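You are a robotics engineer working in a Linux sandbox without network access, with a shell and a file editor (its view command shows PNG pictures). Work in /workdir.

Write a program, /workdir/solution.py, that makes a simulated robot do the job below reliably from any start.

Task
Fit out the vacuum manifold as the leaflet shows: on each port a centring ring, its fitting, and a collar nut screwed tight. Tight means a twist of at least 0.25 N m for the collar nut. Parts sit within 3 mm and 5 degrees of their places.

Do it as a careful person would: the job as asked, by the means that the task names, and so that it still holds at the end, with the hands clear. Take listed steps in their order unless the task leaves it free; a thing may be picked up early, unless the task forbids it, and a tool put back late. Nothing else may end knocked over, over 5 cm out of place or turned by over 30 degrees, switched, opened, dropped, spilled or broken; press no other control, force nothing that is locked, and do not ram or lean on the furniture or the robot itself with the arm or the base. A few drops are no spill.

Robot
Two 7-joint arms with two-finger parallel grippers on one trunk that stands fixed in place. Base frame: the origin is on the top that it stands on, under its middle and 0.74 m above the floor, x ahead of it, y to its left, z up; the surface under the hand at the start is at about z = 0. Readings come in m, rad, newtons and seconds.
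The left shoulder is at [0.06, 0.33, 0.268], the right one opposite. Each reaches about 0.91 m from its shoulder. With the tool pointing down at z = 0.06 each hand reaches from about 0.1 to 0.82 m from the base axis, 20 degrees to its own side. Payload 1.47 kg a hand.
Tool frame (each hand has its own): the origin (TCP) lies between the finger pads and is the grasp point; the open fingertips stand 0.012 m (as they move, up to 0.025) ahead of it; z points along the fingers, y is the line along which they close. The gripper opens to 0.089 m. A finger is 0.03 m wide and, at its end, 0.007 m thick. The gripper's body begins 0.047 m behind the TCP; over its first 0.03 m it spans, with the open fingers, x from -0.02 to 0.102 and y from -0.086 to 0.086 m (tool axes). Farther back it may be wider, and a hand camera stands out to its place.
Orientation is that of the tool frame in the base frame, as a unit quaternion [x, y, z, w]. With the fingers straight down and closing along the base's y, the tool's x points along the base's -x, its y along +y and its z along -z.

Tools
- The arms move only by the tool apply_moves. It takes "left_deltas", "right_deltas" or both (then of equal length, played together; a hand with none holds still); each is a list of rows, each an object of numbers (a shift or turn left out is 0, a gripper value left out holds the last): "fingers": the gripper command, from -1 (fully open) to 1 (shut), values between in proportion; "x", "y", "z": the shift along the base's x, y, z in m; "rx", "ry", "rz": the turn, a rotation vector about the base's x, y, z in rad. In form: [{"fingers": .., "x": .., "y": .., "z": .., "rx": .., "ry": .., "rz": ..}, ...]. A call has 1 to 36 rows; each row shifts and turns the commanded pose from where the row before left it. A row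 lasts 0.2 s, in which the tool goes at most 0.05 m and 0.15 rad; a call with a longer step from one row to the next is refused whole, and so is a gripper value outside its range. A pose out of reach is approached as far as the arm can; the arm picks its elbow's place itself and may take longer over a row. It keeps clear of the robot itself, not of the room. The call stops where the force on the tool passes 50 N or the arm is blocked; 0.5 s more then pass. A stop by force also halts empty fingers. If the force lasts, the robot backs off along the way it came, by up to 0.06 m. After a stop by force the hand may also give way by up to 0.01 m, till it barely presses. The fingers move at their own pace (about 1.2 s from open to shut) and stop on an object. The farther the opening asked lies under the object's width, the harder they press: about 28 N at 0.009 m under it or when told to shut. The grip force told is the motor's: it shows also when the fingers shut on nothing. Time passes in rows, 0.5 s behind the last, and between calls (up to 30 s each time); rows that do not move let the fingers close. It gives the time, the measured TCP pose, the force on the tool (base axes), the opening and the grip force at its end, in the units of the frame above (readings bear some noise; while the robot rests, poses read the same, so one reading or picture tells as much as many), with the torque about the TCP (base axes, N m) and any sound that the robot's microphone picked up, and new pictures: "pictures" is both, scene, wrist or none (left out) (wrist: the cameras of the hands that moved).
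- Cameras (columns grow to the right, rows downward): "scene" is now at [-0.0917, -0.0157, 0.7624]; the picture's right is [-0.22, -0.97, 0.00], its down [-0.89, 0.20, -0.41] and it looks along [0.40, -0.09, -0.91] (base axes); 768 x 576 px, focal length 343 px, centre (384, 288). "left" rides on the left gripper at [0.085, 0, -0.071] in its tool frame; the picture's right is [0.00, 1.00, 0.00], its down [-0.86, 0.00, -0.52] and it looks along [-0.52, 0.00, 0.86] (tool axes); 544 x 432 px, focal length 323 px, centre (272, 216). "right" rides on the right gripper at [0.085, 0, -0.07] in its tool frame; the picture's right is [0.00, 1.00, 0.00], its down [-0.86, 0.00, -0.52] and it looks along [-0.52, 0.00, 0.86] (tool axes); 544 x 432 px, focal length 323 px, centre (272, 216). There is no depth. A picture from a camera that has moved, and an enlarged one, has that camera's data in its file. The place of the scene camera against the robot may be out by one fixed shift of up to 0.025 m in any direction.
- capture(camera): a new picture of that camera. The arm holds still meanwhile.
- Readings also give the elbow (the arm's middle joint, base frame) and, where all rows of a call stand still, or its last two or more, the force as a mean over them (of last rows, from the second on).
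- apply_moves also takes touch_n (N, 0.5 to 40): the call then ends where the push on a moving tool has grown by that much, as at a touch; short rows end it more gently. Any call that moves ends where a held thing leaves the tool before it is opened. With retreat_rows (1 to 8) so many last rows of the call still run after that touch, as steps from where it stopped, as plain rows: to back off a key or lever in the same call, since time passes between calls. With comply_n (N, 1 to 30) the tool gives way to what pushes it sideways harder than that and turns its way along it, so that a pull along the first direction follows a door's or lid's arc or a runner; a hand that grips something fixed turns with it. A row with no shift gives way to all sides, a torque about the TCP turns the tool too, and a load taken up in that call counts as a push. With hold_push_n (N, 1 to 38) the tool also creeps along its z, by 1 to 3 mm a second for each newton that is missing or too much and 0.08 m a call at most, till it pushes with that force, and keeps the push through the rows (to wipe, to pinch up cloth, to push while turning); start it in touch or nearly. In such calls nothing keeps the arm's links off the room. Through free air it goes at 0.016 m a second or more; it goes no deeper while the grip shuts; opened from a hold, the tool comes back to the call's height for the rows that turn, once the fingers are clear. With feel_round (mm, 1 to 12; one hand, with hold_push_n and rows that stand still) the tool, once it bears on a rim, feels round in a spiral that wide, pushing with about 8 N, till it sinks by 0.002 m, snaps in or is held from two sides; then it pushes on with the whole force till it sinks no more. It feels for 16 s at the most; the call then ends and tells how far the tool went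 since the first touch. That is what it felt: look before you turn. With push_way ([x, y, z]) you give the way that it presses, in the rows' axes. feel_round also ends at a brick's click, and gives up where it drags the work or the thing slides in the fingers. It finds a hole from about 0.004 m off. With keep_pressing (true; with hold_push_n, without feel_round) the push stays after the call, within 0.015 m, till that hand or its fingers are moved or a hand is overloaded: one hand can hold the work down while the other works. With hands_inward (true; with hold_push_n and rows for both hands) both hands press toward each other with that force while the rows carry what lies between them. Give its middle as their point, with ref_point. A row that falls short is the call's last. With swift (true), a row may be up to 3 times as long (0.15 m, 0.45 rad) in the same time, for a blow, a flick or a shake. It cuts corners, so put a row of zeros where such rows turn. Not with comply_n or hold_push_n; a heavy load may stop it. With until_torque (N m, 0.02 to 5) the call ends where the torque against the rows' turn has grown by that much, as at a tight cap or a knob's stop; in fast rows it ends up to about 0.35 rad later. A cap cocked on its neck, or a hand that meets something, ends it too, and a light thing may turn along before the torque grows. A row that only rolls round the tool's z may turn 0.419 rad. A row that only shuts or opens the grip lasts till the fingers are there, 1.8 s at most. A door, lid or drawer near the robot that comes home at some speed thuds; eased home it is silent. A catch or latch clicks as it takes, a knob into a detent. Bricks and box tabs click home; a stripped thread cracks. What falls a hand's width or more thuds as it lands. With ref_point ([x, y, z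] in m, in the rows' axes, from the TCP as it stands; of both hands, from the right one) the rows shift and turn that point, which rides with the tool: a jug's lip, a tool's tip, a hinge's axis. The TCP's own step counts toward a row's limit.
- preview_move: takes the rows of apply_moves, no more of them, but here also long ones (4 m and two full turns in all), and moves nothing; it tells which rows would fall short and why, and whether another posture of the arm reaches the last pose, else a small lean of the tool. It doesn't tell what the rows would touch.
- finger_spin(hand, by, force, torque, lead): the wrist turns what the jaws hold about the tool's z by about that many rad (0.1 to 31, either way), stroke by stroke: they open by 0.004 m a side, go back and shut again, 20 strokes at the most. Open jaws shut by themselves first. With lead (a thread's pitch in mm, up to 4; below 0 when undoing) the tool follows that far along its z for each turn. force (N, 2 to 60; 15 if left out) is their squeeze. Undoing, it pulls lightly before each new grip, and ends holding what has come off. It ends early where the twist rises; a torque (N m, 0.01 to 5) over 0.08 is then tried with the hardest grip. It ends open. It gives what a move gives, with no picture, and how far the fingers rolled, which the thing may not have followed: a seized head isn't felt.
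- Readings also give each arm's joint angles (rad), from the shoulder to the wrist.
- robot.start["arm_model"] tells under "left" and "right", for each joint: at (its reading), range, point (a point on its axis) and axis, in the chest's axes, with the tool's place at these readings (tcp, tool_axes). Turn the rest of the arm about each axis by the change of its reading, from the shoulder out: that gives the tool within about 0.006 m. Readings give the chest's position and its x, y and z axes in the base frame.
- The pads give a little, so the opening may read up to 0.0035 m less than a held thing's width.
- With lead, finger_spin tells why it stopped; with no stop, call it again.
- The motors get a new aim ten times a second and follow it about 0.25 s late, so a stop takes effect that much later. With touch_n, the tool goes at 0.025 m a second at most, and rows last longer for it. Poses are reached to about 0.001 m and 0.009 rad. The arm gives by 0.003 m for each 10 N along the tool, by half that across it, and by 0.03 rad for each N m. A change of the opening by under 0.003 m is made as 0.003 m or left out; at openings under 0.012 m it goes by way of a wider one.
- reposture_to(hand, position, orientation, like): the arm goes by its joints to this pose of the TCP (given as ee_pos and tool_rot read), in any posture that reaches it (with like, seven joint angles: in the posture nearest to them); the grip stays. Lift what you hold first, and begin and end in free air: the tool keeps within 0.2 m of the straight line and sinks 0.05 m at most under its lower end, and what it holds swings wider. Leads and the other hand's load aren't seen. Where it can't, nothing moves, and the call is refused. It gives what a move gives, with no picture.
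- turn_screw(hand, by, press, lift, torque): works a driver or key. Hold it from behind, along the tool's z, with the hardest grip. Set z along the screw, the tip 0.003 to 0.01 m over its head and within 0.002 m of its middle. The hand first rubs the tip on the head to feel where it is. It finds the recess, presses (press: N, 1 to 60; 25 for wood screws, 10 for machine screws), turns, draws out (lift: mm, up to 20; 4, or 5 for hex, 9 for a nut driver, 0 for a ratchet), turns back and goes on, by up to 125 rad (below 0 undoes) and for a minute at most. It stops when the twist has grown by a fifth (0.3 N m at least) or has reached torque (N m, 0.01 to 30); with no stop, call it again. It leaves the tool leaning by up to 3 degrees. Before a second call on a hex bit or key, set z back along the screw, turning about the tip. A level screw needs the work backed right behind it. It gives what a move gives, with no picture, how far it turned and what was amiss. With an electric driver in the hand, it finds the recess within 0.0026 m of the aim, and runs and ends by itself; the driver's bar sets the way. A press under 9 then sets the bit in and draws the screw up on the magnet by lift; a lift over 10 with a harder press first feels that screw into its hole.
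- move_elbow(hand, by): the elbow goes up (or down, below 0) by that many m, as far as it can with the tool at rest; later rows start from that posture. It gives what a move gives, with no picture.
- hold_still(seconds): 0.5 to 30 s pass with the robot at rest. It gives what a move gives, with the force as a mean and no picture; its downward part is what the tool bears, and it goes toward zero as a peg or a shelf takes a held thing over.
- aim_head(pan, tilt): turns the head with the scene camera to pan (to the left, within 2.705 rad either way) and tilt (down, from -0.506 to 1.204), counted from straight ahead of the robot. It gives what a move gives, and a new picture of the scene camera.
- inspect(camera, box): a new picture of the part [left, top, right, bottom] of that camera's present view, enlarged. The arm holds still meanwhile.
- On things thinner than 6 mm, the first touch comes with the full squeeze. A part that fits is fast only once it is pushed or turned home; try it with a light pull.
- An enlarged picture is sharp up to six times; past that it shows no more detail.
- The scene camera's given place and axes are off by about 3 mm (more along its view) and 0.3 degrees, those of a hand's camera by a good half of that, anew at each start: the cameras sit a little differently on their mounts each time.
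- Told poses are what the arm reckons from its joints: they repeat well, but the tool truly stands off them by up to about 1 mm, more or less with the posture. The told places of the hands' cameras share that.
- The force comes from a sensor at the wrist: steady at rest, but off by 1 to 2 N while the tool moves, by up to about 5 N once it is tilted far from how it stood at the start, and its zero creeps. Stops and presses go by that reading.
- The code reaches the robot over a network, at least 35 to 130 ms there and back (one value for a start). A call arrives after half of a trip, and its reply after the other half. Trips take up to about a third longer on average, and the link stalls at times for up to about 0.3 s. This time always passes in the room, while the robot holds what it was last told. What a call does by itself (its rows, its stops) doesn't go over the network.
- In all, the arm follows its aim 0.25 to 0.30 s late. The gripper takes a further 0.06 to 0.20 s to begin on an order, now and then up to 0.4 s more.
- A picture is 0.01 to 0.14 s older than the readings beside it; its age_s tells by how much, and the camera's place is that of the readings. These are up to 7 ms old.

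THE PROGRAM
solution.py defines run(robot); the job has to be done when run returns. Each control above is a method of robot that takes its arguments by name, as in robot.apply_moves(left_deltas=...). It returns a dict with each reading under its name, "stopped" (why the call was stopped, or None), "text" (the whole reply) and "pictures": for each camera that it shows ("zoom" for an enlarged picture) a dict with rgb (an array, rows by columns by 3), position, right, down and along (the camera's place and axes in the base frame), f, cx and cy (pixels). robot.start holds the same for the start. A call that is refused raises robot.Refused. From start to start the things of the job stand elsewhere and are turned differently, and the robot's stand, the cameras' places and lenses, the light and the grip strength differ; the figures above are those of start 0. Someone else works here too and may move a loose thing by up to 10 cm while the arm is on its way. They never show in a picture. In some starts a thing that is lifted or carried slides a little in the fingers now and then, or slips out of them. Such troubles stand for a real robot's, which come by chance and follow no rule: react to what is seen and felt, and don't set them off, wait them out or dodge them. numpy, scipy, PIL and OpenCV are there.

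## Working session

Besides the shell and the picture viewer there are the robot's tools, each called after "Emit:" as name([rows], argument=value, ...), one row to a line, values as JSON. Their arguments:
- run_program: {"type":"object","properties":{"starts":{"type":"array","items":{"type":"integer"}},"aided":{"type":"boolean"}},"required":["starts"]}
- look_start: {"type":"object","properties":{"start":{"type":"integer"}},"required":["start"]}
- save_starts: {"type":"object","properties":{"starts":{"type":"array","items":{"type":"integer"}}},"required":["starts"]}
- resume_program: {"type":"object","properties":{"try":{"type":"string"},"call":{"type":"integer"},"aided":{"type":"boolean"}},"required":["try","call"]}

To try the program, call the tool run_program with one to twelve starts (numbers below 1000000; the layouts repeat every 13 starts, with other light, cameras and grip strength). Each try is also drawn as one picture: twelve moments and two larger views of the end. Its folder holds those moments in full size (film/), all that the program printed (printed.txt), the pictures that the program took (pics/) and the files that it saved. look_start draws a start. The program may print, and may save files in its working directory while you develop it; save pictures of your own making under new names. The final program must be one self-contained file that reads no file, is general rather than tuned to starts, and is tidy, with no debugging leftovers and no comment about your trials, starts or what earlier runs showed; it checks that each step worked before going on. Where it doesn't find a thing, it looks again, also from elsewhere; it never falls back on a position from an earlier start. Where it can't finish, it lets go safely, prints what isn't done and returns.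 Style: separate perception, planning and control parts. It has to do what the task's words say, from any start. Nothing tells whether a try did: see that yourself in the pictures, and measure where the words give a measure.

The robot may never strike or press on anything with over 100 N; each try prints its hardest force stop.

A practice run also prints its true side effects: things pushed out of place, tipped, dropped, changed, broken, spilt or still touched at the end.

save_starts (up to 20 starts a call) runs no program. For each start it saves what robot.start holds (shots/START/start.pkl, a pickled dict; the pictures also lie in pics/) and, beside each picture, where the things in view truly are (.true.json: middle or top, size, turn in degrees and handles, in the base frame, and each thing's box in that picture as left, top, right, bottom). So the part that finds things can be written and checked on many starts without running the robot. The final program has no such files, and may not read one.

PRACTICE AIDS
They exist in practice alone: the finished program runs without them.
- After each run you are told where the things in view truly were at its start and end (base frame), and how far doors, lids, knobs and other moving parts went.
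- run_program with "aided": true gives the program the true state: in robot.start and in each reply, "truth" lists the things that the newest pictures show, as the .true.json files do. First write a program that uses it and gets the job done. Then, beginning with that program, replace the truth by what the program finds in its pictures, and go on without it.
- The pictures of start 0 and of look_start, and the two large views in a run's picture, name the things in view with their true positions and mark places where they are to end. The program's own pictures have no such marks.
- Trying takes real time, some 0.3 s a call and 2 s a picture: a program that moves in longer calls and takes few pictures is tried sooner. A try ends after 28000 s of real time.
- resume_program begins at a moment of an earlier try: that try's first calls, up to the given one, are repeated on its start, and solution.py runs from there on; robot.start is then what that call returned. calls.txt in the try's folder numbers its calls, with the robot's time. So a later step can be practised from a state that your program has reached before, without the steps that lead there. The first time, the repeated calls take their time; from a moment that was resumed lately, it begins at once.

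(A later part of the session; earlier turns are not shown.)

Emit:
run_program(starts=[200,201,202,203,204,205,206])

```text
start 200: the program ran to its end; ended at 802 s after 319 calls; force stops 0; side effects: none; picture: runs/036_start200/film.png
truly, at the start (base frame, m): centring ring middle [0.188, 0.211, 0.007], turned -29.0 degrees; vent plug middle [0.27, 0.141, 0.024], turned 60.0 degrees; centring ring middle [0.096, -0.056, 0.007], turned 180.0 degrees; vacuum sensor middle [0.355, -0.04, 0.026], turned -50.0 degrees; centring ring middle [0.158, -0.001, 0.007], turned 144.0 degrees; hose nozzle middle [0.362, 0.158, 0.024], turned 67.0 degrees; collar nut middle [0.157, -0.258, 0.013], turned -28.0 degrees; collar nut middle [0.402, -0.295, 0.013], turned -176.0 degrees; collar nut middle [0.371, -0.113, 0.013], turned -18.0 degrees; leaflet middle [0.587, -0.087, 0.133], turned -95.0 degrees; stirrer gland middle [0.262, -0.469, 0.077], turned -90.0 degrees; stem thermometer middle [0.2, -0.469, 0.049], turned -90.0 degrees; scrap tray middle [0.29, 0.287, 0.018], turned -90.0 degrees; paddle stirrer middle [0.475, -0.565, 0.09], turned -90.0 degrees
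truly, at the end (base frame, m): vent plug middle [0.261, -0.018, 0.106], turned 41.0 degrees; vacuum sensor middle [0.259, -0.108, 0.108], turned -60.0 degrees; hose nozzle middle [0.261, -0.198, 0.106], turned 26.0 degrees; collar nut middle [0.26, -0.198, 0.08], turned -53.0 degrees; collar nut middle [0.26, -0.108, 0.08], turned -150.0 degrees; collar nut middle [0.26, -0.018, 0.08], turned -11.0 degrees; hand nut middle [0.26, 0.518, 0.084], turned -90.0 degrees; stirrer gland middle [0.262, -0.469, 0.077], turned -90.0 degrees; stem thermometer middle [0.2, -0.469, 0.049], turned -90.0 degrees; pump cover middle [0.26, 0.472, 0.077], turned -90.0 degrees; thermometer pocket middle [0.138, -0.469, 0.05], turned -90.0 degrees; glass kettle middle [0.303, -0.725, 0.07], turned -90.0 degrees; gland cap middle [0.3, -0.58, 0.007], turned -90.0 degrees; head plate middle [0.152, -0.595, 0.022], turned 90.0 degrees; paddle stirrer middle [0.475, -0.565, 0.09], turned -90.0 degrees; leaflet middle [0.539, 0.472, 0.133], turned -90.0 degrees
The manifold is fitted out.

start 201: the program ran to its end; ended at 893 s after 332 calls; force stops 0; side effects: none; picture: runs/036_start201/film.png
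truly, at the start (base frame, m): centring ring middle [0.06, -0.08, 0.007], turned 71.0 degrees; vent plug middle [0.35, 0.132, 0.024], turned -2.0 degrees; centring ring middle [0.265, 0.029, 0.007], turned -91.0 degrees; vacuum sensor middle [0.313, -0.046, 0.026], turned 47.0 degrees; centring ring middle [0.095, 0.119, 0.007], turned -166.0 degrees; hose nozzle middle [0.079, -0.157, 0.024], turned -97.0 degrees; collar nut middle [0.326, -0.343, 0.013], turned 173.0 degrees; collar nut middle [0.243, -0.364, 0.013], turned 75.0 degrees; collar nut middle [0.362, -0.182, 0.013], turned -43.0 degrees; leaflet middle [0.535, -0.194, 0.133], turned -93.0 degrees; paddle stirrer middle [0.425, -0.615, 0.09], turned -90.0 degrees; scrap tray middle [0.24, 0.237, 0.018], turned -90.0 degrees; gland cap middle [0.25, -0.63, 0.007], turned -90.0 degrees
truly, at the end (base frame, m): vent plug middle [0.21, -0.067, 0.106], turned -42.0 degrees; vacuum sensor middle [0.209, -0.158, 0.108], turned 35.0 degrees; hose nozzle middle [0.21, -0.247, 0.106], turned -124.0 degrees; collar nut middle [0.21, -0.068, 0.08], turned -118.0 degrees; collar nut middle [0.21, -0.248, 0.08], turned -174.0 degrees; collar nut middle [0.21, -0.158, 0.08], turned -116.0 degrees; stirrer gland middle [0.212, -0.519, 0.077], turned -90.0 degrees; hand nut middle [0.21, 0.468, 0.084], turned -90.0 degrees; stem thermometer middle [0.15, -0.519, 0.049], turned -90.0 degrees; pump cover middle [0.21, 0.422, 0.077], turned -90.0 degrees; bearing plate middle [0.21, 0.422, 0.061], turned -90.0 degrees; thermometer pocket middle [0.088, -0.519, 0.05], turned -90.0 degrees; hand nut middle [0.21, 0.376, 0.084], turned -90.0 degrees; wear plate middle [0.21, 0.422, 0.052], turned -90.0 degrees; paddle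 stirrer middle [0.425, -0.615, 0.09], turned -90.0 degrees; gland cap middle [0.25, -0.63, 0.007], turned -90.0 degrees
Trying again: the hose nozzle is no longer where it was.
The manifold is fitted out.

start 202: the program ran to its end; ended at 789 s after 278 calls; force stops 0; side effects: none; picture: runs/036_start202/film.png
truly, at the start (base frame, m): centring ring middle [0.35, -0.035, 0.007], turned -161.0 degrees; vent plug middle [0.363, -0.218, 0.024], turned -19.0 degrees; centring ring middle [0.359, 0.029, 0.007], turned 57.0 degrees; vacuum sensor middle [0.211, 0.076, 0.026], turned -31.0 degrees; centring ring middle [0.026, 0.097, 0.007], turned -108.0 degrees; hose nozzle middle [0.266, 0.18, 0.024], turned -34.0 degrees; collar nut middle [0.155, -0.128, 0.013], turned 26.0 degrees; collar nut middle [0.328, -0.302, 0.013], turned -35.0 degrees; collar nut middle [0.499, -0.359, 0.013], turned 167.0 degrees; leaflet middle [0.529, -0.09, 0.133], turned -94.0 degrees; stirrer gland middle [0.262, -0.469, 0.077], turned -90.0 degrees; paddle stirrer middle [0.475, -0.565, 0.09], turned -90.0 degrees; stem thermometer middle [0.2, -0.469, 0.049], turned -90.0 degrees; gland cap middle [0.3, -0.58, 0.007], turned -90.0 degrees; scrap tray middle [0.29, 0.287, 0.018], turned -90.0 degrees
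truly, at the end (base frame, m): vent plug middle [0.26, -0.018, 0.106], turned -21.0 degrees; vacuum sensor middle [0.261, -0.108, 0.108], turned -40.0 degrees; hose nozzle middle [0.26, -0.197, 0.106], turned -74.0 degrees; collar nut middle [0.26, -0.018, 0.08], turned 59.0 degrees; collar nut middle [0.26, -0.108, 0.08], turned -11.0 degrees; collar nut middle [0.26, -0.198, 0.08], turned 151.0 degrees; hand nut middle [0.26, 0.518, 0.084], turned -90.0 degrees; stirrer gland middle [0.262, -0.469, 0.077], turned -90.0 degrees; stem thermometer middle [0.2, -0.469, 0.049], turned -90.0 degrees; pump cover middle [0.26, 0.472, 0.077], turned -90.0 degrees; hand nut middle [0.26, 0.426, 0.084], turned -90.0 degrees; bearing plate middle [0.26, 0.472, 0.061], turned -90.0 degrees; wear plate middle [0.26, 0.472, 0.052], turned -90.0 degrees; thermometer pocket middle [0.138, -0.469, 0.05], turned -90.0 degrees; glass kettle middle [0.303, -0.725, 0.07], turned -90.0 degrees; gland cap middle [0.3, -0.58, 0.007], turned -90.0 degrees
The manifold is fitted out.

start 203: the program ran to its end; ended at 825 s after 739 calls; force stops 0; side effects: none; picture: runs/036_start203/film.png
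truly, at the start (base frame, m): centring ring middle [0.347, -0.041, 0.007], turned 88.0 degrees; vent plug middle [0.443, 0.181, 0.024], turned 10.0 degrees; centring ring middle [0.403, -0.047, 0.007], turned 3.0 degrees; vacuum sensor middle [0.347, 0.046, 0.026], turned -8.0 degrees; centring ring middle [0.289, 0.182, 0.007], turned 11.0 degrees; hose nozzle middle [0.145, -0.093, 0.024], turned -59.0 degrees; collar nut middle [0.4, -0.15, 0.013], turned 120.0 degrees; collar nut middle [0.144, -0.188, 0.013], turned 71.0 degrees; collar nut middle [0.323, -0.334, 0.013], turned -71.0 degrees; stirrer gland middle [0.262, -0.469, 0.077], turned -90.0 degrees; leaflet middle [0.56, -0.173, 0.133], turned -91.0 degrees; scrap tray middle [0.29, 0.287, 0.018], turned -90.0 degrees; stem thermometer middle [0.2, -0.469, 0.049], turned -90.0 degrees; paddle stirrer middle [0.475, -0.565, 0.09], turned -90.0 degrees; hand nut middle [0.26, 0.426, 0.084], turned -90.0 degrees
truly, at the end (base frame, m): centring ring middle [0.26, -0.018, 0.079], turned 117.0 degrees; vent plug middle [0.443, 0.181, 0.024], turned 10.0 degrees; centring ring middle [0.267, -0.109, 0.079], turned -27.0 degrees; vacuum sensor middle [0.347, 0.046, 0.026], turned -8.0 degrees; centring ring middle [0.289, 0.182, 0.007], turned 11.0 degrees; hose nozzle middle [0.145, -0.093, 0.024], turned -59.0 degrees; collar nut middle [0.4, -0.15, 0.013], turned 120.0 degrees; collar nut middle [0.144, -0.188, 0.013], turned 71.0 degrees; collar nut middle [0.323, -0.334, 0.013], turned -71.0 degrees; hand nut middle [0.26, 0.518, 0.084], turned -90.0 degrees; stirrer gland middle [0.262, -0.469, 0.077], turned -90.0 degrees; stem thermometer middle [0.2, -0.469, 0.049], turned -90.0 degrees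; pump cover middle [0.26, 0.472, 0.077], turned -90.0 degrees; hand nut middle [0.26, 0.426, 0.084], turned -90.0 degrees; bearing plate middle [0.26, 0.472, 0.061], turned -90.0 degrees; thermometer pocket middle [0.138, -0.469, 0.05], turned -90.0 degrees
ed one.
Trying again: stopped in row 3 (left hand): the held thing left the tool; the commanded pose is now the measured one.
Trying again: stopped in row 3 (left hand): the held thing left the tool; the commanded pose is now the measured one.
Trying again: stopped in row 3 (left hand): the held thing left the tool; the commanded pose is now the measured one.
Trying again: stopped in row 3 (left hand): the held thing left the tool; the commanded pose is now the measured one.
Trying again: stopped in row 3 (left hand): the held thing left the tool; the commanded pose is now the measured one.
Trying again: stopped in row 3 (left hand): the held thing left the tool; the commanded pose is now the measured one.
Trying again: stopped in row 3 (left hand): the held thing left the tool; the commanded pose is now the measured one.
Trying again: stopped in row 3 (left hand): the held thing left the tool; the commanded pose is now the measured one.
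Trying again: stopped in row 3 (left hand): the held thing left the tool; the commanded pose is now the measured one.
Trying again: stopped in row 3 (left hand): the held thing left the tool; the commanded pose is now the measured one.
Trying again: stopped in row 3 (left hand): the held thing left the tool; the commanded pose is now the measured one.
Trying again: stopped in row 3 (left hand): the held thing left the tool; the commanded pose is now the measured one.
Trying again: stopped in row 3 (left hand): the held thing left the tool; the commanded pose is now the measured one.
Trying again: stopped in row 3 (left hand): the held thing left the tool; the commanded pose is now the measured one.
Trying again: stopped in row 3 (left hand): the held thing left the tool; the commanded pose is now the measured one.
Trying again: stopped in row 3 (left hand): the held thing left the tool; the commanded pose is now the measured one.
Trying again: stopped in row 3 (left hand): the held thing left the tool; the commanded pose is now the measured one.
Trying again: stopped in row 3 (left hand): the held thing left the tool; the commanded pose is now the measured one.
Trying again: stopped in row 3 (left hand): the held thing left the tool; the commanded pose is now the measured one.
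Stopped: too many steps went wrong.
Not done: the centring ring on GAUGE, the centring ring on HOSE, the vent plug on VENT, the vacuum sensor on GAUGE, the hose nozzle on HOSE, the collar nut on VENT, the collar nut on GAUGE, the collar nut on HOSE.

start 204: the program ran to its end; ended at 800 s after 322 calls; force stops 0; side effects: none; picture: runs/036_start204/film.png
truly, at the start (base frame, m): centring ring middle [0.297, 0.067, 0.007], turned 179.0 degrees; vent plug middle [0.373, -0.06, 0.024], turned -174.0 degrees; centring ring middle [0.082, -0.026, 0.007], turned 63.0 degrees; vacuum sensor middle [0.429, 0.208, 0.026], turned 170.0 degrees; centring ring middle [0.134, -0.179, 0.007], turned 50.0 degrees; hose nozzle middle [0.275, 0.167, 0.024], turned 53.0 degrees; collar nut middle [0.331, -0.156, 0.013], turned 71.0 degrees; collar nut middle [0.257, -0.318, 0.013], turned 80.0 degrees; collar nut middle [0.171, -0.045, 0.013], turned -20.0 degrees; stirrer gland middle [0.262, -0.469, 0.077], turned -90.0 degrees; paddle stirrer middle [0.475, -0.565, 0.09], turned -90.0 degrees; leaflet middle [0.549, -0.068, 0.133], turned -90.0 degrees; gland cap middle [0.3, -0.58, 0.007], turned -90.0 degrees; glass kettle middle [0.303, -0.725, 0.07], turned -90.0 degrees
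truly, at the end (base frame, m): centring ring middle [0.26, -0.017, 0.079], turned 178.0 degrees; vent plug middle [0.261, -0.017, 0.106], turned -153.0 degrees; vacuum sensor middle [0.261, -0.108, 0.108], turned 159.0 degrees; hose nozzle middle [0.261, -0.197, 0.106], turned 13.0 degrees; collar nut middle [0.26, -0.198, 0.08], turned 14.0 degrees; collar nut middle [0.26, -0.108, 0.08], turned 41.0 degrees; collar nut middle [0.26, -0.018, 0.08], turned -102.0 degrees; hand nut middle [0.26, 0.518, 0.084], turned -90.0 degrees; stirrer gland middle [0.262, -0.469, 0.077], turned -90.0 degrees; stem thermometer middle [0.2, -0.469, 0.049], turned -90.0 degrees; pump cover middle [0.26, 0.472, 0.077], turned -90.0 degrees; hand nut middle [0.26, 0.426, 0.084], turned -90.0 degrees; thermometer pocket middle [0.138, -0.469, 0.05], turned -90.0 degrees; glass kettle middle [0.303, -0.725, 0.07], turned -90.0 degrees; gland cap middle [0.3, -0.58, 0.007], turned -90.0 degrees; head plate middle [0.152, -0.595, 0.022], turned 90.0 degrees
The manifold is fitted out.

start 205: the program ran to its end; ended at 705 s after 292 calls; force stops 0; side effects: none; picture: runs/036_start205/film.png
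truly, at the start (base frame, m): centring ring middle [0.22, 0.18, 0.007], turned -8.0 degrees; vent plug middle [0.292, 0.12, 0.024], turned -82.0 degrees; centring ring middle [0.355, 0.013, 0.007], turned 112.0 degrees; vacuum sensor middle [0.152, 0.115, 0.026], turned -34.0 degrees; centring ring middle [0.138, 0.054, 0.007], turned -97.0 degrees; hose nozzle middle [0.164, -0.016, 0.024], turned -62.0 degrees; collar nut middle [0.361, -0.073, 0.013], turned -9.0 degrees; collar nut middle [0.379, -0.182, 0.013], turned 166.0 degrees; collar nut middle [0.132, -0.167, 0.013], turned 17.0 degrees; leaflet middle [0.566, -0.134, 0.133], turned -85.0 degrees; scrap tray middle [0.29, 0.287, 0.018], turned -90.0 degrees; stirrer gland middle [0.262, -0.469, 0.077], turned -90.0 degrees; hand nut middle [0.26, 0.426, 0.084], turned -90.0 degrees; stem thermometer middle [0.2, -0.469, 0.049], turned -90.0 degrees
truly, at the end (base frame, m): vent plug middle [0.26, -0.018, 0.106], turned -103.0 degrees; vacuum sensor middle [0.26, -0.108, 0.108], turned -34.0 degrees; hose nozzle middle [0.26, -0.197, 0.106], turned -63.0 degrees; collar nut middle [0.26, -0.018, 0.08], turned -30.0 degrees; collar nut middle [0.26, -0.108, 0.08], turned 161.0 degrees; collar nut middle [0.26, -0.198, 0.08], turned -35.0 degrees; hand nut middle [0.26, 0.518, 0.084], turned -90.0 degrees; stirrer gland middle [0.262, -0.469, 0.077], turned -90.0 degrees; stem thermometer middle [0.2, -0.469, 0.049], turned -90.0 degrees; pump cover middle [0.26, 0.472, 0.077], turned -90.0 degrees; hand nut middle [0.26, 0.426, 0.084], turned -90.0 degrees; bearing plate middle [0.26, 0.472, 0.061], turned -90.0 degrees; wear plate middle [0.26, 0.472, 0.052], turned -90.0 degrees; thermometer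 pocket middle [0.138, -0.469, 0.05], turned -90.0 degrees; glass kettle middle [0.303, -0.725, 0.07], turned -90.0 degrees; gland cap middle [0.3, -0.58, 0.007], turned -90.0 degrees
The manifold is fitted out.

start 206: the program ran to its end; ended at 836 s after 318 calls; force stops 0; side effects: none; picture: runs/036_start206/film.png
truly, at the start (base frame, m): centring ring middle [0.399, -0.063, 0.007], turned -87.0 degrees; vent plug middle [0.166, 0.112, 0.024], turned 148.0 degrees; centring ring middle [0.392, 0.019, 0.007], turned 65.0 degrees; vacuum sensor middle [0.191, 0.183, 0.026], turned 127.0 degrees; centring ring middle [0.47, 0.171, 0.007], turned 52.0 degrees; hose nozzle middle [0.153, -0.039, 0.024], turned 149.0 degrees; collar nut middle [0.212, -0.32, 0.013], turned 175.0 degrees; collar nut middle [0.365, -0.298, 0.013], turned -16.0 degrees; collar nut middle [0.342, -0.161, 0.013], turned -153.0 degrees; leaflet middle [0.579, -0.106, 0.133], turned -91.0 degrees; paddle stirrer middle [0.475, -0.565, 0.09], turned -90.0 degrees; stirrer gland middle [0.262, -0.469, 0.077], turned -90.0 degrees; scrap tray middle [0.29, 0.287, 0.018], turned -90.0 degrees; stem thermometer middle [0.2, -0.469, 0.049], turned -90.0 degrees; gland cap middle [0.3, -0.58, 0.007], turned -90.0 degrees; hand nut middle [0.26, 0.426, 0.084], turned -90.0 degrees
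truly, at the end (base frame, m): vent plug middle [0.26, -0.018, 0.106], turned 148.0 degrees; vacuum sensor middle [0.259, -0.107, 0.108], turned 106.0 degrees; hose nozzle middle [0.26, -0.197, 0.106], turned 179.0 degrees; collar nut middle [0.26, -0.198, 0.08], turned 176.0 degrees; collar nut middle [0.26, -0.108, 0.08], turned 10.0 degrees; collar nut middle [0.26, -0.018, 0.08], turned -178.0 degrees; hand nut middle [0.26, 0.518, 0.084], turned -90.0 degrees; stirrer gland middle [0.262, -0.469, 0.077], turned -90.0 degrees; stem thermometer middle [0.2, -0.469, 0.049], turned -90.0 degrees; pump cover middle [0.26, 0.472, 0.077], turned -90.0 degrees; hand nut middle [0.26, 0.426, 0.084], turned -90.0 degrees; bearing plate middle [0.26, 0.472, 0.061], turned -90.0 degrees; wear plate middle [0.26, 0.472, 0.052], turned -90.0 degrees; thermometer pocket middle [0.138, -0.469, 0.05], turned -90.0 degrees; glass kettle middle [0.303, -0.725, 0.07], turned -90.0 degrees; gland cap middle [0.3, -0.58, 0.007], turned -90.0 degrees
Trying again: stopped in row 1 (left hand): the held thing left the tool; the commanded pose is now the measured one.
Trying again: stopped in row 9 (left hand): the held thing left the tool; the commanded pose is now the measured one.
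Trying again: stopped in row 5 (left hand): the held thing left the tool; the commanded pose is now the measured one.
The manifold is fitted out.
```

```bash
cd /workdir && ls runs/036_start203 && head -c 3000 runs/036_start203/printed.txt && echo && ls runs/036_start203/pics | wc -l && sed -n 1,140p runs/036_start203/calls.txt | cut -c1-230
```

```text
calls.txt
film
film.png
pics
printed.txt
solution.py
Trying again: stopped in row 3 (left hand): the held thing left the tool; the commanded pose is now the measured one.
Trying again: stopped in row 3 (left hand): the held thing left the tool; the commanded pose is now the measured one.
Trying again: stopped in row 3 (left hand): the held thing left the tool; the commanded pose is now the measured one.
Trying again: stopped in row 3 (left hand): the held thing left the tool; the commanded pose is now the measured one.
Trying again: stopped in row 3 (left hand): the held thing left the tool; the commanded pose is now the measured one.
Trying again: stopped in row 3 (left hand): the held thing left the tool; the commanded pose is now the measured one.
Trying again: stopped in row 3 (left hand): the held thing left the tool; the commanded pose is now the measured one.
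Trying again: stopped in row 3 (left hand): the held thing left the tool; the commanded pose is now the measured one.
Trying again: stopped in row 3 (left hand): the held thing left the tool; the commanded pose is now the measured one.
Trying again: stopped in row 3 (left hand): the held thing left the tool; the commanded pose is now the measured one.
Trying again: stopped in row 3 (left hand): the held thing left the tool; the commanded pose is now the measured one.
Trying again: stopped in row 3 (left hand): the held thing left the tool; the commanded pose is now the measured one.
Trying again: stopped in row 3 (left hand): the held thing left the tool; the commanded pose is now the measured one.
Trying again: stopped in row 3 (left hand): the held thing left the tool; the commanded pose is now the measured one.
Trying again: stopped in row 3 (left hand): the held thing left the tool; the commanded pose is now the measured one.
Trying again: stopped in row 3 (left hand): the held thing left the tool; the commanded pose is now the measured one.
Trying again: stopped in row 3 (left hand): the held thing left the tool; the commanded pose is now the measured one.
Trying again: stopped in row 3 (left hand): the held thing left the tool; the commanded pose is now the measured one.
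Trying again: stopped in row 3 (left hand): the held thing left the tool; the commanded pose is now the measured one.
Trying again: stopped in row 3 (left hand): the held thing left the tool; the commanded pose is now the measured one.
Trying again: stopped in row 3 (left hand): the held thing left the tool; the commanded pose is now the measured one.
Trying again: stopped in row 3 (left hand): the held thing left the tool; the commanded pose is now the measured one.
Trying again: stopped in row 3 (left hand): the held thing left the tool; the commanded pose is now the measured one.
Trying again: stopped in row 3 (left hand): the held thing left the tool; the commanded pose is now the measured one.
Trying again: stopped in row 3 (left hand): the held thing left the tool; the commanded pose is now the measured one.
Trying again: stopped in row 3 (left hand): the he
566
1 0.3 s capture
2 1.5 s inspect
3 1.9 s inspect
4 2.1 s inspect
5 2.4 s inspect
6 2.6 s inspect
7 3.1 s capture
8 4.0 s inspect
9 5.0 s preview_move
10 10.2 s apply_moves
11 12.0 s move_elbow
12 12.1 s preview_move
13 14.9 s apply_moves
14 15.0 s capture
15 16.3 s inspect
16 16.6 s inspect
17 16.8 s inspect
18 18.3 s move_elbow
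19 18.4 s preview_move
20 20.4 s apply_moves
21 20.5 s capture
22 21.8 s preview_move
23 25.6 s apply_moves
24 25.7 s capture
25 27.9 s move_elbow
26 28.0 s preview_move
27 32.0 s apply_moves
28 32.2 s capture
29 34.0 s move_elbow
30 34.1 s preview_move
31 38.0 s apply_moves
32 38.1 s capture
33 40.6 s move_elbow
34 40.7 s preview_move
35 46.0 s apply_moves
36 47.0 s move_elbow
37 47.2 s preview_move
38 54.2 s apply_moves
39 54.3 s capture
40 55.2 s preview_move
41 59.0 s apply_moves
42 59.1 s capture
43 60.4 s preview_move
44 64.4 s apply_moves
45 64.6 s capture
46 65.5 s preview_move
47 68.6 s apply_moves
48 68.7 s capture
49 72.6 s preview_move
50 75.1 s apply_moves
51 75.2 s capture
52 76.9 s apply_moves
53 80.3 s apply_moves
54 80.4 s capture
55 81.7 s apply_moves
56 82.8 s hold_still
57 84.5 s apply_moves
58 85.6 s move_elbow
59 85.8 s preview_move
60 88.4 s apply_moves
61 88.5 s inspect
62 91.3 s apply_moves
63 93.6 s apply_moves
64 94.9 s apply_moves
65 96.4 s apply_moves
66 96.4 s inspect
67 100.8 s preview_move
68 105.1 s apply_moves
69 105.2 s capture
70 106.1 s inspect
71 109.2 s preview_move
72 115.1 s apply_moves
73 115.2 s capture
74 116.8 s apply_moves
75 120.2 s apply_moves
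76 120.3 s capture
77 121.6 s apply_moves
78 122.7 s hold_still
79 124.4 s apply_moves
80 125.8 s move_elbow
81 126.0 s preview_move
82 129.6 s apply_moves
83 129.7 s inspect
84 132.5 s apply_moves
85 134.8 s apply_moves
86 136.0 s apply_moves
87 137.5 s apply_moves
88 137.6 s inspect
89 138.3 s preview_move
90 139.8 s apply_moves
91 139.9 s capture
92 141.8 s apply_moves
93 143.7 s apply_moves
94 145.7 s apply_moves
95 146.8 s hold_still
96 147.8 s apply_moves
97 148.9 s hold_still
98 149.0 s capture
99 149.5 s capture
100 151.0 s inspect
101 151.5 s inspect
102 152.3 s preview_move
103 154.4 s apply_moves
104 154.5 s inspect
105 156.3 s move_elbow
106 156.4 s preview_move
107 158.2 s apply_moves
108 158.3 s inspect
109 158.9 s preview_move
110 160.8 s apply_moves
111 160.9 s inspect
112 161.8 s preview_move
113 163.8 s apply_moves
114 163.9 s capture
115 165.7 s inspect
116 167.2 s apply_moves
117 169.1 s apply_moves
118 171.3 s apply_moves
119 172.5 s hold_still
120 173.6 s apply_moves
121 174.7 s hold_still
122 174.8 s capture
123 175.3 s capture
124 176.9 s inspect
125 177.8 s preview_move
126 179.9 s apply_moves
127 179.9 s inspect
128 180.6 s preview_move
129 182.5 s apply_moves
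130 182.6 s inspect
131 183.2 s preview_move
132 185.1 s apply_moves
133 185.2 s inspect
134 186.0 s preview_move
135 188.1 s apply_moves
136 188.2 s capture
137 189.9 s inspect
138 191.7 s apply_moves
139 193.5 s apply_moves
140 195.8 s apply_moves
```

View /workdir/runs/036_start203/film.png

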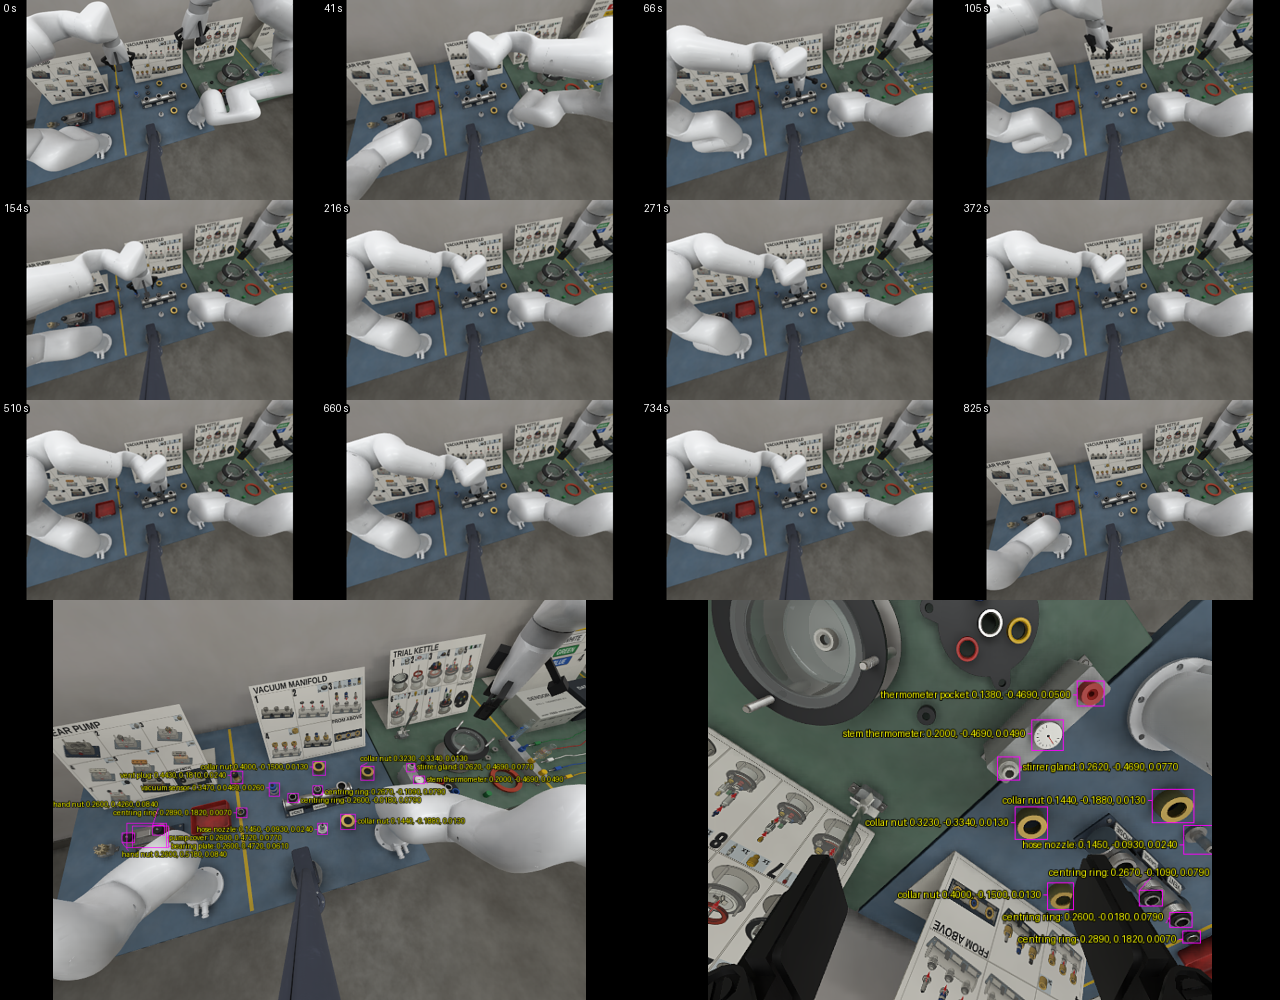

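```bash
cd /workdir && cat src/p3_control.py 2>/dev/null || ls src
```

```text
# ======================================================================================
# Control: one arm with its gripper and its camera
# ======================================================================================

class Mishap(Exception):
    """A step did not work out; it may be tried again."""


class Arm:
    """Drives one arm. `aim` is the pose last commanded, `load` the held part in the tool frame
    and `span` its width between the fingers."""

    def __init__(self, robot, side):
        self.robot, self.side, self.eye = robot, side, Eye()
        self.load, self.span = None, 0.0
        start = robot.start
        self.reach = Reach(np.add(start["arm_model"][side]["point"][0], start["chest position"]))
        self.read(start)
        self.aim = self.tool
        camera = self.eye.view(start["pictures"][side], self.tool, self.opening).camera
        self.camera = replace(camera, pose=self.tool.inverse() @ camera.pose)

    def read(self, reply):
        """Take over a reply's readings; gives what the arm leant on or why it stopped, if it did."""
        def reading(name):
            return np.array(reply[f"{self.side}_{name}"], float)

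        self.tool = Pose(reading("ee_pos"), Rotation.from_quat(reading("tool_rot")).as_matrix())
        self.joints, self.elbow, self.force = reading("joint angles"), reading("elbow"), reading("ft_force")
        self.stance = self.reach.stance(self.tool, self.reach.outward * self.joints[6])
        self.opening, self.squeeze = float(reading("opening")), float(reading("gripper_force"))
        return next((key for key in reply if "leant on" in key), reply["stopped"] or "")

    @property
    def held(self):
        """The load in the base frame."""
        return Part(self.load.shape, self.tool @ self.load.pose)

    def look(self):
        reply = self.robot.capture(camera=self.side)
        return self.eye.view(reply["pictures"][self.side], self.tool, self.opening)

    def magnify(self, points):
        """An enlarged view that takes in these points."""
        pixels = self.camera.project(self.tool.inverse() @ points)
        low, high, size = pixels.min(0), pixels.max(0), np.array(self.camera.size[::-1])
        half = size / 2 * np.clip(np.max((1.2 * (high - low) + 24) / size), 1 / 6, 1)
        middle = np.clip((low + high) / 2, half, size - half)
        reply = self.robot.inspect(camera=self.side, box=[round(edge) for edge in (*middle - half, *middle + half)])
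        return self.eye.view(reply["pictures"]["zoom"], self.tool, self.opening, enlarged=True)

    def rows(self, poses, pace, turn_pace):
        """The rows that lead from the aim through these poses, each within the two paces."""
        rows = []
        for before, pose in zip([self.aim, *poses], poses):
            shift, spin = pose.p - before.p, rotation_vector(pose.R @ before.R.T)
            count = int(max(norm(shift) / pace, norm(spin) / turn_pace)) + 1
            rows += [dict(zip(("x", "y", "z", "rx", "ry", "rz"), (np.r_[shift, spin] / count).tolist()))] * count
        return rows

    def can_follow(self, poses):
        try:
            reply = self.robot.preview_move(**{f"{self.side}_deltas": self.rows(poses, 1.0, 2.0)})
        except self.robot.Refused:
            return False
        return "fall short" not in reply["text"]

    def play(self, rows, **options):
        """Run the rows; tells whether a touch that was asked for ended them."""
        for first in range(0, len(rows), 36):
            reply = self.robot.apply_moves(**{f"{self.side}_deltas": rows[first:first + 36]}, **options)
            stopped = self.read(reply)
            if stopped:
                self.aim = self.tool
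                if "asked" not in stopped:
                    raise Mishap(stopped)
                return True
        return False

    def move(self, poses, pace=0.048, opening=None, **options):
        """Go through the poses at so many metres a row; tells whether a touch ended the move."""
        fingers = {} if opening is None else self.finger_row(opening)
        if self.play([row | fingers for row in self.rows(poses + poses[-1:], pace, 0.148)], **options):
            return True
        miss, skew = self.tool.p - poses[-1].p, rotation_vector(self.tool.R @ poses[-1].R.T)
        self.aim = Pose(poses[-1].p + miss / 2, turn(skew / 2) @ poses[-1].R)
        if norm(miss) > 0.006 or norm(skew) > 0.06:
            self.aim = self.tool
            raise Mishap(f"the {self.side} arm fell short of its goal")
        return False

    def settle(self, pose):
        """Edge closer to the pose while the tool stands beside it."""
        for _ in range(6):
            if norm(level(self.tool.p - pose.p)) > 0.0004:
                self.move([pose], pace=0.02)

    def rise_to(self, height, **options):
        return self.move([self.aim.shifted(Z * (height - self.aim.p[2]))], pace=0.02, **options)

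    @staticmethod
    def finger_row(opening):
        return {"fingers": float(np.clip(1 - 2 * opening / FULL_OPENING, -1, 1))}

    def set_fingers(self, opening):
        """Drive the fingers to this opening or onto what is in their way; they may be slow to start."""
        for _ in range(3):
            miss = self.opening - opening
            if miss < -0.002 or (miss > 0.002 and self.squeeze < 10):
                with suppress(Mishap):
                    self.play([self.finger_row(opening)])

    def grips(self):
        return self.squeeze > 0.6 and self.opening > self.span - 0.007

    def grips_steadily(self):
        before = self.opening
        self.read(self.robot.hold_still(seconds=0.5))
        return self.grips() and abs(self.opening - before) < 0.001

    def grip(self, part):
        """Shut the fingers on the part; a rubber ring is only nipped, so that it stays round."""
        shape, pose = part.shape, self.tool.inverse() @ part.pose
        askew = abs(pose.axis[1]) > ASKEW
        self.span = min(shape.width, shape.height) if askew else shape.width
        for _ in range(4):
            self.set_fingers(self.span - 0.0042 if shape is RING else 0)
            if self.grips_steadily():
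                break
            self.set_fingers(max(self.opening, self.span) + 0.003)
        else:
            return False
        if not askew:
            pose = pose.turned(swing(pose.axis, pose.axis * (1, 0, 1)), pose @ shape.waist)
            pose = pose.shifted(-Y * (pose @ shape.waist))
        self.load = Part(shape, pose)
        return True

    def release(self, opening):
        self.load = None
        self.set_fingers(opening)

    def raise_elbow(self):
        """Bring the elbow back over the line from the shoulder to the hand if it has sunk aside."""
        if abs(np.cross(heading(self.stance[0]), self.elbow - self.reach.shoulder)[2]) > 0.06:
            with suppress(self.robot.Refused):
                self.read(self.robot.move_elbow(hand=self.side, by=0.2))
                self.aim = self.tool

    @property
    def twisted(self):
        """Whether the shoulder has wound itself round, which leaves its first joint little room."""
        return abs(self.joints[2]) > 2.2

    def untwist(self):
        first, second, third, *rest = self.joints.tolist()
        with suppress(self.robot.Refused):
            self.read(self.robot.reposture_to(hand=self.side, position=self.tool.p.tolist(),
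                                              orientation=Rotation.from_matrix(self.tool.R).as_quat().tolist(),
                                              like=[wrap(first + np.pi), -second, wrap(third + np.pi), *rest]))
            self.aim = self.tool

    def spin(self, angle, torque):
        """Screw what lies between the fingers; tells whether the twist rose to this torque."""
        reply = self.robot.finger_spin(hand=self.side, by=angle, force=30, torque=torque,
                                       lead=float(np.sign(angle) * THREAD_PITCH * 1000))
        stopped = self.read(reply)
        self.aim = self.tool
        return "torque asked" in stopped
```

```bash
cd /workdir && wc src/*.py && sed -n 1,420p src/p4_job.py
```

```text
  262  1528 11100 src/p0_geometry.py
  642  3944 32915 src/p1_perception.py
  327  2307 17141 src/p2_planning.py
  169   813  8052 src/p3_control.py
  446  2104 20767 src/p4_job.py
 1846 10696 89975 total
# ======================================================================================
# The job: rings, fittings and nuts, in the leaflet's order
# ======================================================================================

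TIGHT = 0.45  # N m, with a margin over the 0.25 that is asked for
MOST_STEPS = 120


class Stuck(Exception):
    """The job cannot be finished."""


class NoWay(Mishap):
    """No hand can get to a goal."""


class Job:
    """One arm works at a time, while the other rests out of its way."""

    def __init__(self, robot):
        self.robot, self.scene = robot, Scene()
        self.arms = [Arm(robot, side) for side in ("left", "right")]
        self.arm, self.goal = None, None
        self.resting = set()
        self.shunned = []  # tool poses that were of no use for the part at hand
        self.barred = None  # likewise, an arm
        self.unchecked = set()  # ports on which something may have changed
        self.tightened = set()

    @property
    def manifold(self):
        return self.scene.manifold

    @property
    def fitters(self):
        """The arms that can work on the manifold, less one that found no way to the port at hand."""
        arms = [arm for arm in self.arms if arm.eye.calibrated]
        return [arm for arm in arms if arm is not self.barred] or arms

    @property
    def fitter(self):
        """The arm that is to work on the manifold next."""
        return self.arm if self.arm in self.fitters else next(iter(self.fitters), None)

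    def undone(self):
        if not self.manifold or not self.manifold.names:
            return ["all rings, fittings and nuts"]
        return [f"the {shape.name} on {self.manifold.names[port]}" for port, shape in self.manifold.missing()]

    def work(self):
        for self.arm in self.arms:
            self.look()
        for _ in range(MOST_STEPS):
            try:
                self.step()
            except (Mishap, self.robot.Refused) as mishap:
                print(f"Trying again: {mishap}.")
                if isinstance(mishap, NoWay):
                    self.barred = self.fitter
                elif self.goal:
                    self.shunned.append(self.goal.pose)
                self.back_off()
            if not self.undone():
                return
        raise Stuck("too many steps went wrong")

    def step(self):
        """Do the one thing that comes next, as things now stand."""
        if not self.manifold:
            self.find_manifold()
        elif not self.manifold.names or not self.fitters:
            self.study_manifold()
        elif self.arm.load:
            self.deliver(*self.manifold.missing()[0])
        elif self.unchecked:
            self.check(min(self.unchecked))
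        elif strays := [part for part in self.scene.loose if self.manifold.port_under(part) is not None]:
            self.clear_up(strays[0])
        elif awkward := hemmed_in(self.scene, self.arms, self.shunned):
            self.pick_up(awkward[:1])
        else:
            self.fetch(self.manifold.missing()[0][1])

    # ---- getting about

    def travel(self, arm, pose, opening=None, onward=()):
        """Take the arm to the pose, if there is a clear way there and on through `onward`."""
        room = Room(self.scene)
        hand = np.unique(np.r_[gripper_points(arm.opening), gripper_points(opening or arm.opening)], axis=0)
        if arm.load:
            hand = np.r_[hand, arm.load.hull]
        arm.raise_elbow()
        routes = filter(None, (plan_route(arm.reach, arm.stance, pose, room, hand, slanted) for slanted in (False, True)))
        if arm.load:
            routes = (way for route in routes for way in (kept_low(route, arm.aim.p[2], arm.reach, room, hand), route))
        route = next((route for route in routes if arm.can_follow([*route, *onward])), None)
        if not route:
            return False
        self.resting.discard(arm)
        for blind, leg in itertools.groupby(route, lambda tool: room.map.clearance(np.r_[tool @ hand, arm.reach.limbs(tool)]) < 0.01):
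            if arm.move(list(leg), 0.024 if arm.load else 0.048, opening, **{"touch_n": 8} if blind else {}):
                raise Mishap("the hand met something on its way")
        return True

    def rest(self, arm):
        if arm not in self.resting and self.travel(arm, arm.reach.resting_place(arm.stance[5])):
            self.resting.add(arm)
            if arm.twisted:
                arm.untwist()

    def approach(self, goals):
        """Go to the stand-off of the best goal that can be reached; gives that goal."""
        refused = []
        for goal in ranked(list(goals), Room(self.scene), self.shunned):
            for arm in self.arms:
                if arm is not goal.arm or (arm.twisted and not arm.load):
                    self.rest(arm)
            self.arm, self.goal = goal.arm, goal
            if self.travel(goal.arm, goal.standoff, None if goal.arm.load else goal.opening, [goal.pose]):
                return goal
            refused.append(goal.pose)
        self.shunned += refused
        raise NoWay("there is no clear way for the hand")

    def back_off(self):
        """After a mishap, lift the hand clear and put down its load, if that is still held."""
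        arm = self.arm
        with suppress(Mishap, self.robot.Refused):
            self.check_load()
            if arm.load and self.on_thread(arm.held):
                arm.release(NUT.width + JAW_PLAY)
            lowest = (arm.held.hull if arm.load else arm.tool @ gripper_points(arm.opening))[:, 2].min()
            tops = [block.hull[:, 2].max() for block in self.scene.blocks() if norm(level(block.middle - arm.tool.p)) < 0.06]
            if (lack := max([SENSOR.height, *tops]) + 0.01 - lowest) > 0:
                arm.rise_to(arm.tool.p[2] + lack, touch_n=10)
            self.look()
            if arm.load:
                self.set_down()
        self.check_load()

    # ---- looking

    def look(self):
        view = self.arm.look().without([self.arm.held.hull] if self.arm.load else [])
        self.scene.observe(view, self.arm.magnify)
        return view

    def look_around(self, point, spread):
        """Look from where most of the unsearched bench round this point shows."""
        bench_map = self.scene.map
        chance = bench_map.unsearched * np.exp(-(norm(bench_map.cells - level(point)) / spread) ** 2)
        goals = [goal for arm in self.arms for goal in vantages(arm, bench_map, chance, 0.2 * (arm is not self.arm))]
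        self.shunned.append(self.approach(goals).pose)
        self.look()

    def scout(self, goals):
        """If the best goal would take the hand near unseen space, look at the place from above."""
        for goal in ranked(goals, Room(self.scene), self.shunned, tries=1):
            if self.scene.map.clearance(goal.standoff @ gripper_points(goal.opening)) < 0.03:
                with suppress(NoWay):
                    self.approach(overlooks(goal.arm, goal.pose.p, 0.34, 0.0))
                    self.look()

    def find_manifold(self):
        ahead = 0.35 * heading(self.robot.start["head pan, tilt"][0])
        for spread in np.linspace(0.12, 0.5, 16):
            self.look_around(next((port.middle for port in self.scene.ports if port.merit > CERTAIN), ahead), spread)
            if self.manifold:
                return
        raise Stuck("the manifold is nowhere to be seen")

    def study_manifold(self):
        arms = [arm for arm in self.arms if all(arm.reach.serves(self.manifold.home(port, PORT)) for port in PORTS)]
        if not arms:
            raise Stuck("the manifold is out of reach")
        for arm in arms[::-1]:
            self.study_ports(arm)

    def study_ports(self, arm):
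        """See the ports from all round, to read their labels and to calibrate the arm's camera."""
        manifold, sightings = self.manifold, []
        for height, roll in ((0.2, 2.1), (0.27, 0.7), (0.17, -0.7), (0.23, -2.1)):
            with suppress(NoWay):
                self.shunned.append(self.approach(overlooks(arm, manifold.pose.p, height, roll)).pose)
                view = self.look()
                manifold.read_labels(view)
                for port in PORTS:
                    seen = manifold.match(view, port, PORT)
                    if seen.merit > PLAUSIBLE and view.shows(seen.hull).all():
                        mark = manifold.pose.inverse() @ manifold.home(port, PORT).middle
                        sightings.append((view.camera.pose, mark, seen.middle))
        if len(sightings) > 2 * len(PORTS):
            manifold.pose = arm.eye.calibrate(sightings, manifold.pose)

    def find(self, shape):
        """The loose parts of this shape, after a search for as many as should be about."""
        scene, count = self.scene, sum(wanted is shape for _, wanted in self.manifold.missing())
        for look in itertools.count():
            if len(scene.parts(shape)) >= count:
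                scene.astray.pop(shape, None)
            if len(scene.parts(shape)) >= (count if look < 8 else 1):
                return scene.parts(shape)
            if look == 12:
                scene.lose(self.manifold.home(1, shape))
            if look == 30:
                raise Stuck(f"no {shape.name} is to be seen")
            if shape in scene.astray:
                self.look_around(scene.astray[shape], 0.1 + 0.02 * look)
            else:
                self.look_around(self.manifold.pose.p, 0.3 + 0.02 * look)

    def confirm(self, part, view):
        """Measure the part anew, as it may have been moved since it was last seen."""
        seen = best_match(view, part.shape, [part.pose])
        if seen.merit < PLAUSIBLE:
            self.lose(part)
            raise Mishap(f"the {part.shape.name} is no longer where it was")
        part.pose = seen.pose

    def lose(self, part):
        """Have the part looked for, also on the ports if it was up near them."""
        self.scene.lose(part)
        if part.middle[2] > PORT_TOP and norm(level(part.middle - self.manifold.pose.p)) < 0.25:
            self.unchecked |= set(PORTS) - self.tightened

    def check_load(self):
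        """Whether a load can still be felt or seen between the fingers; if not, it is given up as lost."""
        arm = self.arm
        if arm.load and not arm.grips_steadily() and find_held(arm.look(), arm.tool, arm.load, arm.opening).support < 0.7:
            self.lose(arm.held)
            arm.load = None
        return bool(arm.load)

    def check(self, port):
        """See what lies on top on the port, and whether it is home."""
        arm, manifold = self.fitter, self.manifold
        layers = manifold.layers(port)
        homes = [manifold.home(port, shape) for shape in layers[:len(manifold.stacks[port]) + 1]]
        for attempt, roll in enumerate((None, arm.stance[5], -1.5, 0.0, 1.5)):
            if roll is not None:
                self.approach(overlooks(arm, homes[0].middle, 0.21, roll))
            elif norm(level(arm.tool.p - homes[0].middle)) > 0.02 or arm.tool.p[2] < homes[-1].middle[2] + 0.06:
                continue
            seen = manifold.uppermost(arm.magnify(np.concatenate([home.hull for home in homes])), port)
            if seen.support > 0.8 - 0.03 * attempt:
                break
        else:
            raise Stuck(f"what lies on {manifold.names[port]} cannot be made out")
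        layer = layers.index(seen.shape)
        for gone in manifold.stack(port)[layer + 1:]:
            self.scene.lose(gone)
        self.scene.loose = [part for part in self.scene.loose if manifold.port_under(part) != port]
        seated = norm(seen.middle - homes[layer].middle) < 0.004 and seen.tilt < 0.04
        if seated and (seen.shape is not NUT or port in self.tightened):
            manifold.stacks[port] = layers[:layer + 1]
            self.shunned, self.barred = [], None
        else:
            manifold.stacks[port] = layers[:layer]
            self.scene.loose.append(seen)
        self.unchecked.discard(port)

    # ---- handling

    def fetch(self, shape):
        """Pick up a part of this shape, or else the one that stands in the fingers' way."""
        parts = self.find(shape)
        try:
            self.pick_up(parts)
        except NoWay:
            gaps = {other: min(norm(other.middle - part.middle) for part in parts)
                    for other in self.scene.loose if other not in parts}
            if min(gaps.values(), default=1) > 0.08:
                raise Stuck(f"no hand can get at the {shape.name}") from None
            self.pick_up([min(gaps, key=gaps.get)])

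    def pick_up(self, parts):
        """Pick up the handiest of these like parts, with an arm that can fit it if that can be done."""
        shape, planned = parts[0].shape, {part: part.middle for part in parts}
        goals = [goal for arm in self.arms for part in parts for goal in grasps(
            part, arm, (arm not in self.fitters) + 0.15 * (arm is not self.arm) + 0.2 * norm(part.middle - arm.tool.p))]
        self.scout(goals)
        goal = self.approach(goals)
        arm, part = goal.arm, goal.target
        self.confirm(part, self.look())
        grasp, standoff = (pose.shifted(part.middle - planned[part]) for pose in (goal.pose, goal.standoff))
        if Room(self.scene).gap(grasp @ gripper_points(goal.opening), part) < 0.001:
            raise Mishap("something is in the fingers' way")
        arm.move([standoff], pace=0.02)
        arm.set_fingers(goal.opening)
        try:
            if arm.move([grasp], touch_n=5):
                raise Mishap("the hand met something on its way down")
            if not self.scene.hides(part, arm.tool @ arm.camera.pose.p):
                self.confirm(part, arm.look())
            if not arm.grip(part):
                raise Mishap(f"the fingers did not get hold of the {shape.name}")
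            if self.on_thread(part) and arm.rise_to(grasp.p[2] + 0.01, touch_n=15):
                raise Mishap("the thread still holds the nut")
            self.scene.forget(part)
        except Mishap:
            arm.release(goal.opening)
            raise
        finally:
            arm.move([standoff], pace=0.02)
        if not arm.grips() and not self.check_load():
            raise Mishap(f"the {shape.name} did not come along")

    def deliver(self, port, shape):
        """Put the load on the port if it is wanted there and well held, or else down on the bench."""
        load = self.arm.load
        if self.arm is self.fitter and load.shape is shape and angle_between(load.pose.axis, -Z) < WELL_HELD:
            self.put_on(port)
        else:
            self.set_down()

    def set_down(self):
        """Put the load on a free spot of the bench, to be gripped afresh."""
        arm = self.arm
        goal = self.approach(set_downs(arm, Room(self.scene), self.fitter))
        if not arm.move([goal.pose.shifted(Z * 0.006)], touch_n=4):
            arm.move([goal.pose.shifted(-Z * 0.001)], pace=0.0015, touch_n=3)
        part = arm.held
        self.lose(part)
        settled = resting(part.shape, Z if part.tilt < 2 * TOTTER else part.pose.axis)
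        self.scene.loose.append(Part(part.shape, settled.shifted(level(part.middle))))
        arm.release(goal.opening)
        arm.move([goal.standoff], pace=0.02)
        self.look()

    def put_on(self, port):
        """Lower the load onto the port and let go of it there."""
        arm, shape = self.arm, self.arm.load.shape
        home, below = self.manifold.home(port, shape), self.manifold.stack(port)[-1]
        hover = self.approach(placings(arm, arm.load, home, below)).standoff
        self.unchecked.add(port)
        for _ in range(3):
            if self.lower_onto(self.line_up(port, below)):
                arm.release(shape.width + JAW_PLAY)
                arm.rise_to(hover.p[2])
                return
            if arm.rise_to(hover.p[2], touch_n=8):
                break
        raise Mishap(f"the {shape.name} would not go down on its seat")

    def line_up(self, port, below):
        """Measure the load and the part that it goes on in one picture.

        Gives that part, moved to where the port's axis most likely is, for it has some play.
        """
        arm = self.arm
        view = arm.magnify(np.concatenate([arm.held.hull, below.hull]))
        load = find_held(view, arm.tool, arm.load, arm.opening)
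        if load.support < 0.6 or not arm.grips():
            raise Mishap(f"the {load.shape.name} is not properly between the fingers")
        arm.load = load
        if angle_between(load.pose.axis, -Z) > 0.2:
            raise Mishap(f"the {load.shape.name} has swung round between the fingers")
        view = view.without([arm.held.hull])
        seen = self.manifold.match(view, port, below.shape)
        if seen.merit < PLAUSIBLE or match_freely(view, seen).tilt > 0.07:
            raise Mishap(f"the {below.shape.name} does not sit as it should")
        return replace(seen, pose=seen.pose.shifted(0.4 * (below.middle - seen.middle)))

    def lower_onto(self, below):
        """Lower the load by touch until it all but rests on the part below; tells whether it got there."""
        arm, shape = self.arm, self.arm.load.shape
        attitude = swing(arm.held.pose.axis, Z) @ arm.tool.R

        def with_foot_at(height):
            return Pose(level(below.middle) + Z * height - attitude @ arm.load.pose.p, attitude)

        def sinks_to(height):
            if arm.move([with_foot_at(height)], touch_n=3):
                return False
            arm.settle(with_foot_at(height))
            return True

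        if not sinks_to(below.hull[:, 2].max() + 0.004):
            return False
        if shape is NUT:
            if sinks_to(PORT_TOP + 0.003):
                arm.move([with_foot_at(SEAT[NUT] + THREAD_LENGTH)], pace=0.001, touch_n=3)
            return self.on_thread(arm.held)
        arm.move([with_foot_at(SEAT[shape] + 0.001)], pace=0.001, touch_n=3)
        return arm.held.pose.p[2] < SEAT[shape] + 0.0028

    def on_thread(self, part):
        """Whether the part is a nut that is so far down on a port that the thread may hold it."""
        return part.shape is NUT and self.manifold.port_under(part) is not None and part.pose.p[2] < PORT_TOP + 0.015

    def clear_up(self, part):
        """Deal with a part that lies on a port and is not home: screw it down or take it off again."""
        port = self.manifold.port_under(part)
        offset = part.middle - self.manifold.home(port, part.shape).middle
        if port in self.tightened:
            self.turn_nut(port, part, -1)
            self.scene.forget(part)
            self.pick_up([Part(NUT, self.manifold.home(port, NUT).pose.shifted(Z * THREAD_LENGTH))])
            self.set_down()
        elif part.shape is NUT and norm(level(offset)) < 0.004 and offset[2] < THREAD_LENGTH + 0.005 and part.tilt < 0.06:
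            self.turn_nut(port, part, 1)
        else:
            self.pick_up([part])
            if part.shape is not RING:  # what lay under it may be askew too
                self.unchecked.add(port)
                self.set_down()

    def turn_nut(self, port, nut, sense):
        """Screw the nut on this port down until it is tight, or, with sense -1, off its thread."""
        home = self.manifold.home(port, NUT)
        home.pose = home.pose.shifted(Z * np.clip((nut.middle - home.middle)[2], 0, THREAD_LENGTH))
        goal = self.approach(goal for arm in self.fitters for goal in turnings(
            arm, home, self.manifold.stack(port)[-1], 0.15 * (arm is not self.arm)))
        arm = goal.arm
        self.unchecked.add(port)
        try:
            if arm.move([goal.pose], touch_n=5):
                raise Mishap("the hand met something on its way down")
            arm.settle(goal.pose)
            self.tightened.discard(port)
```

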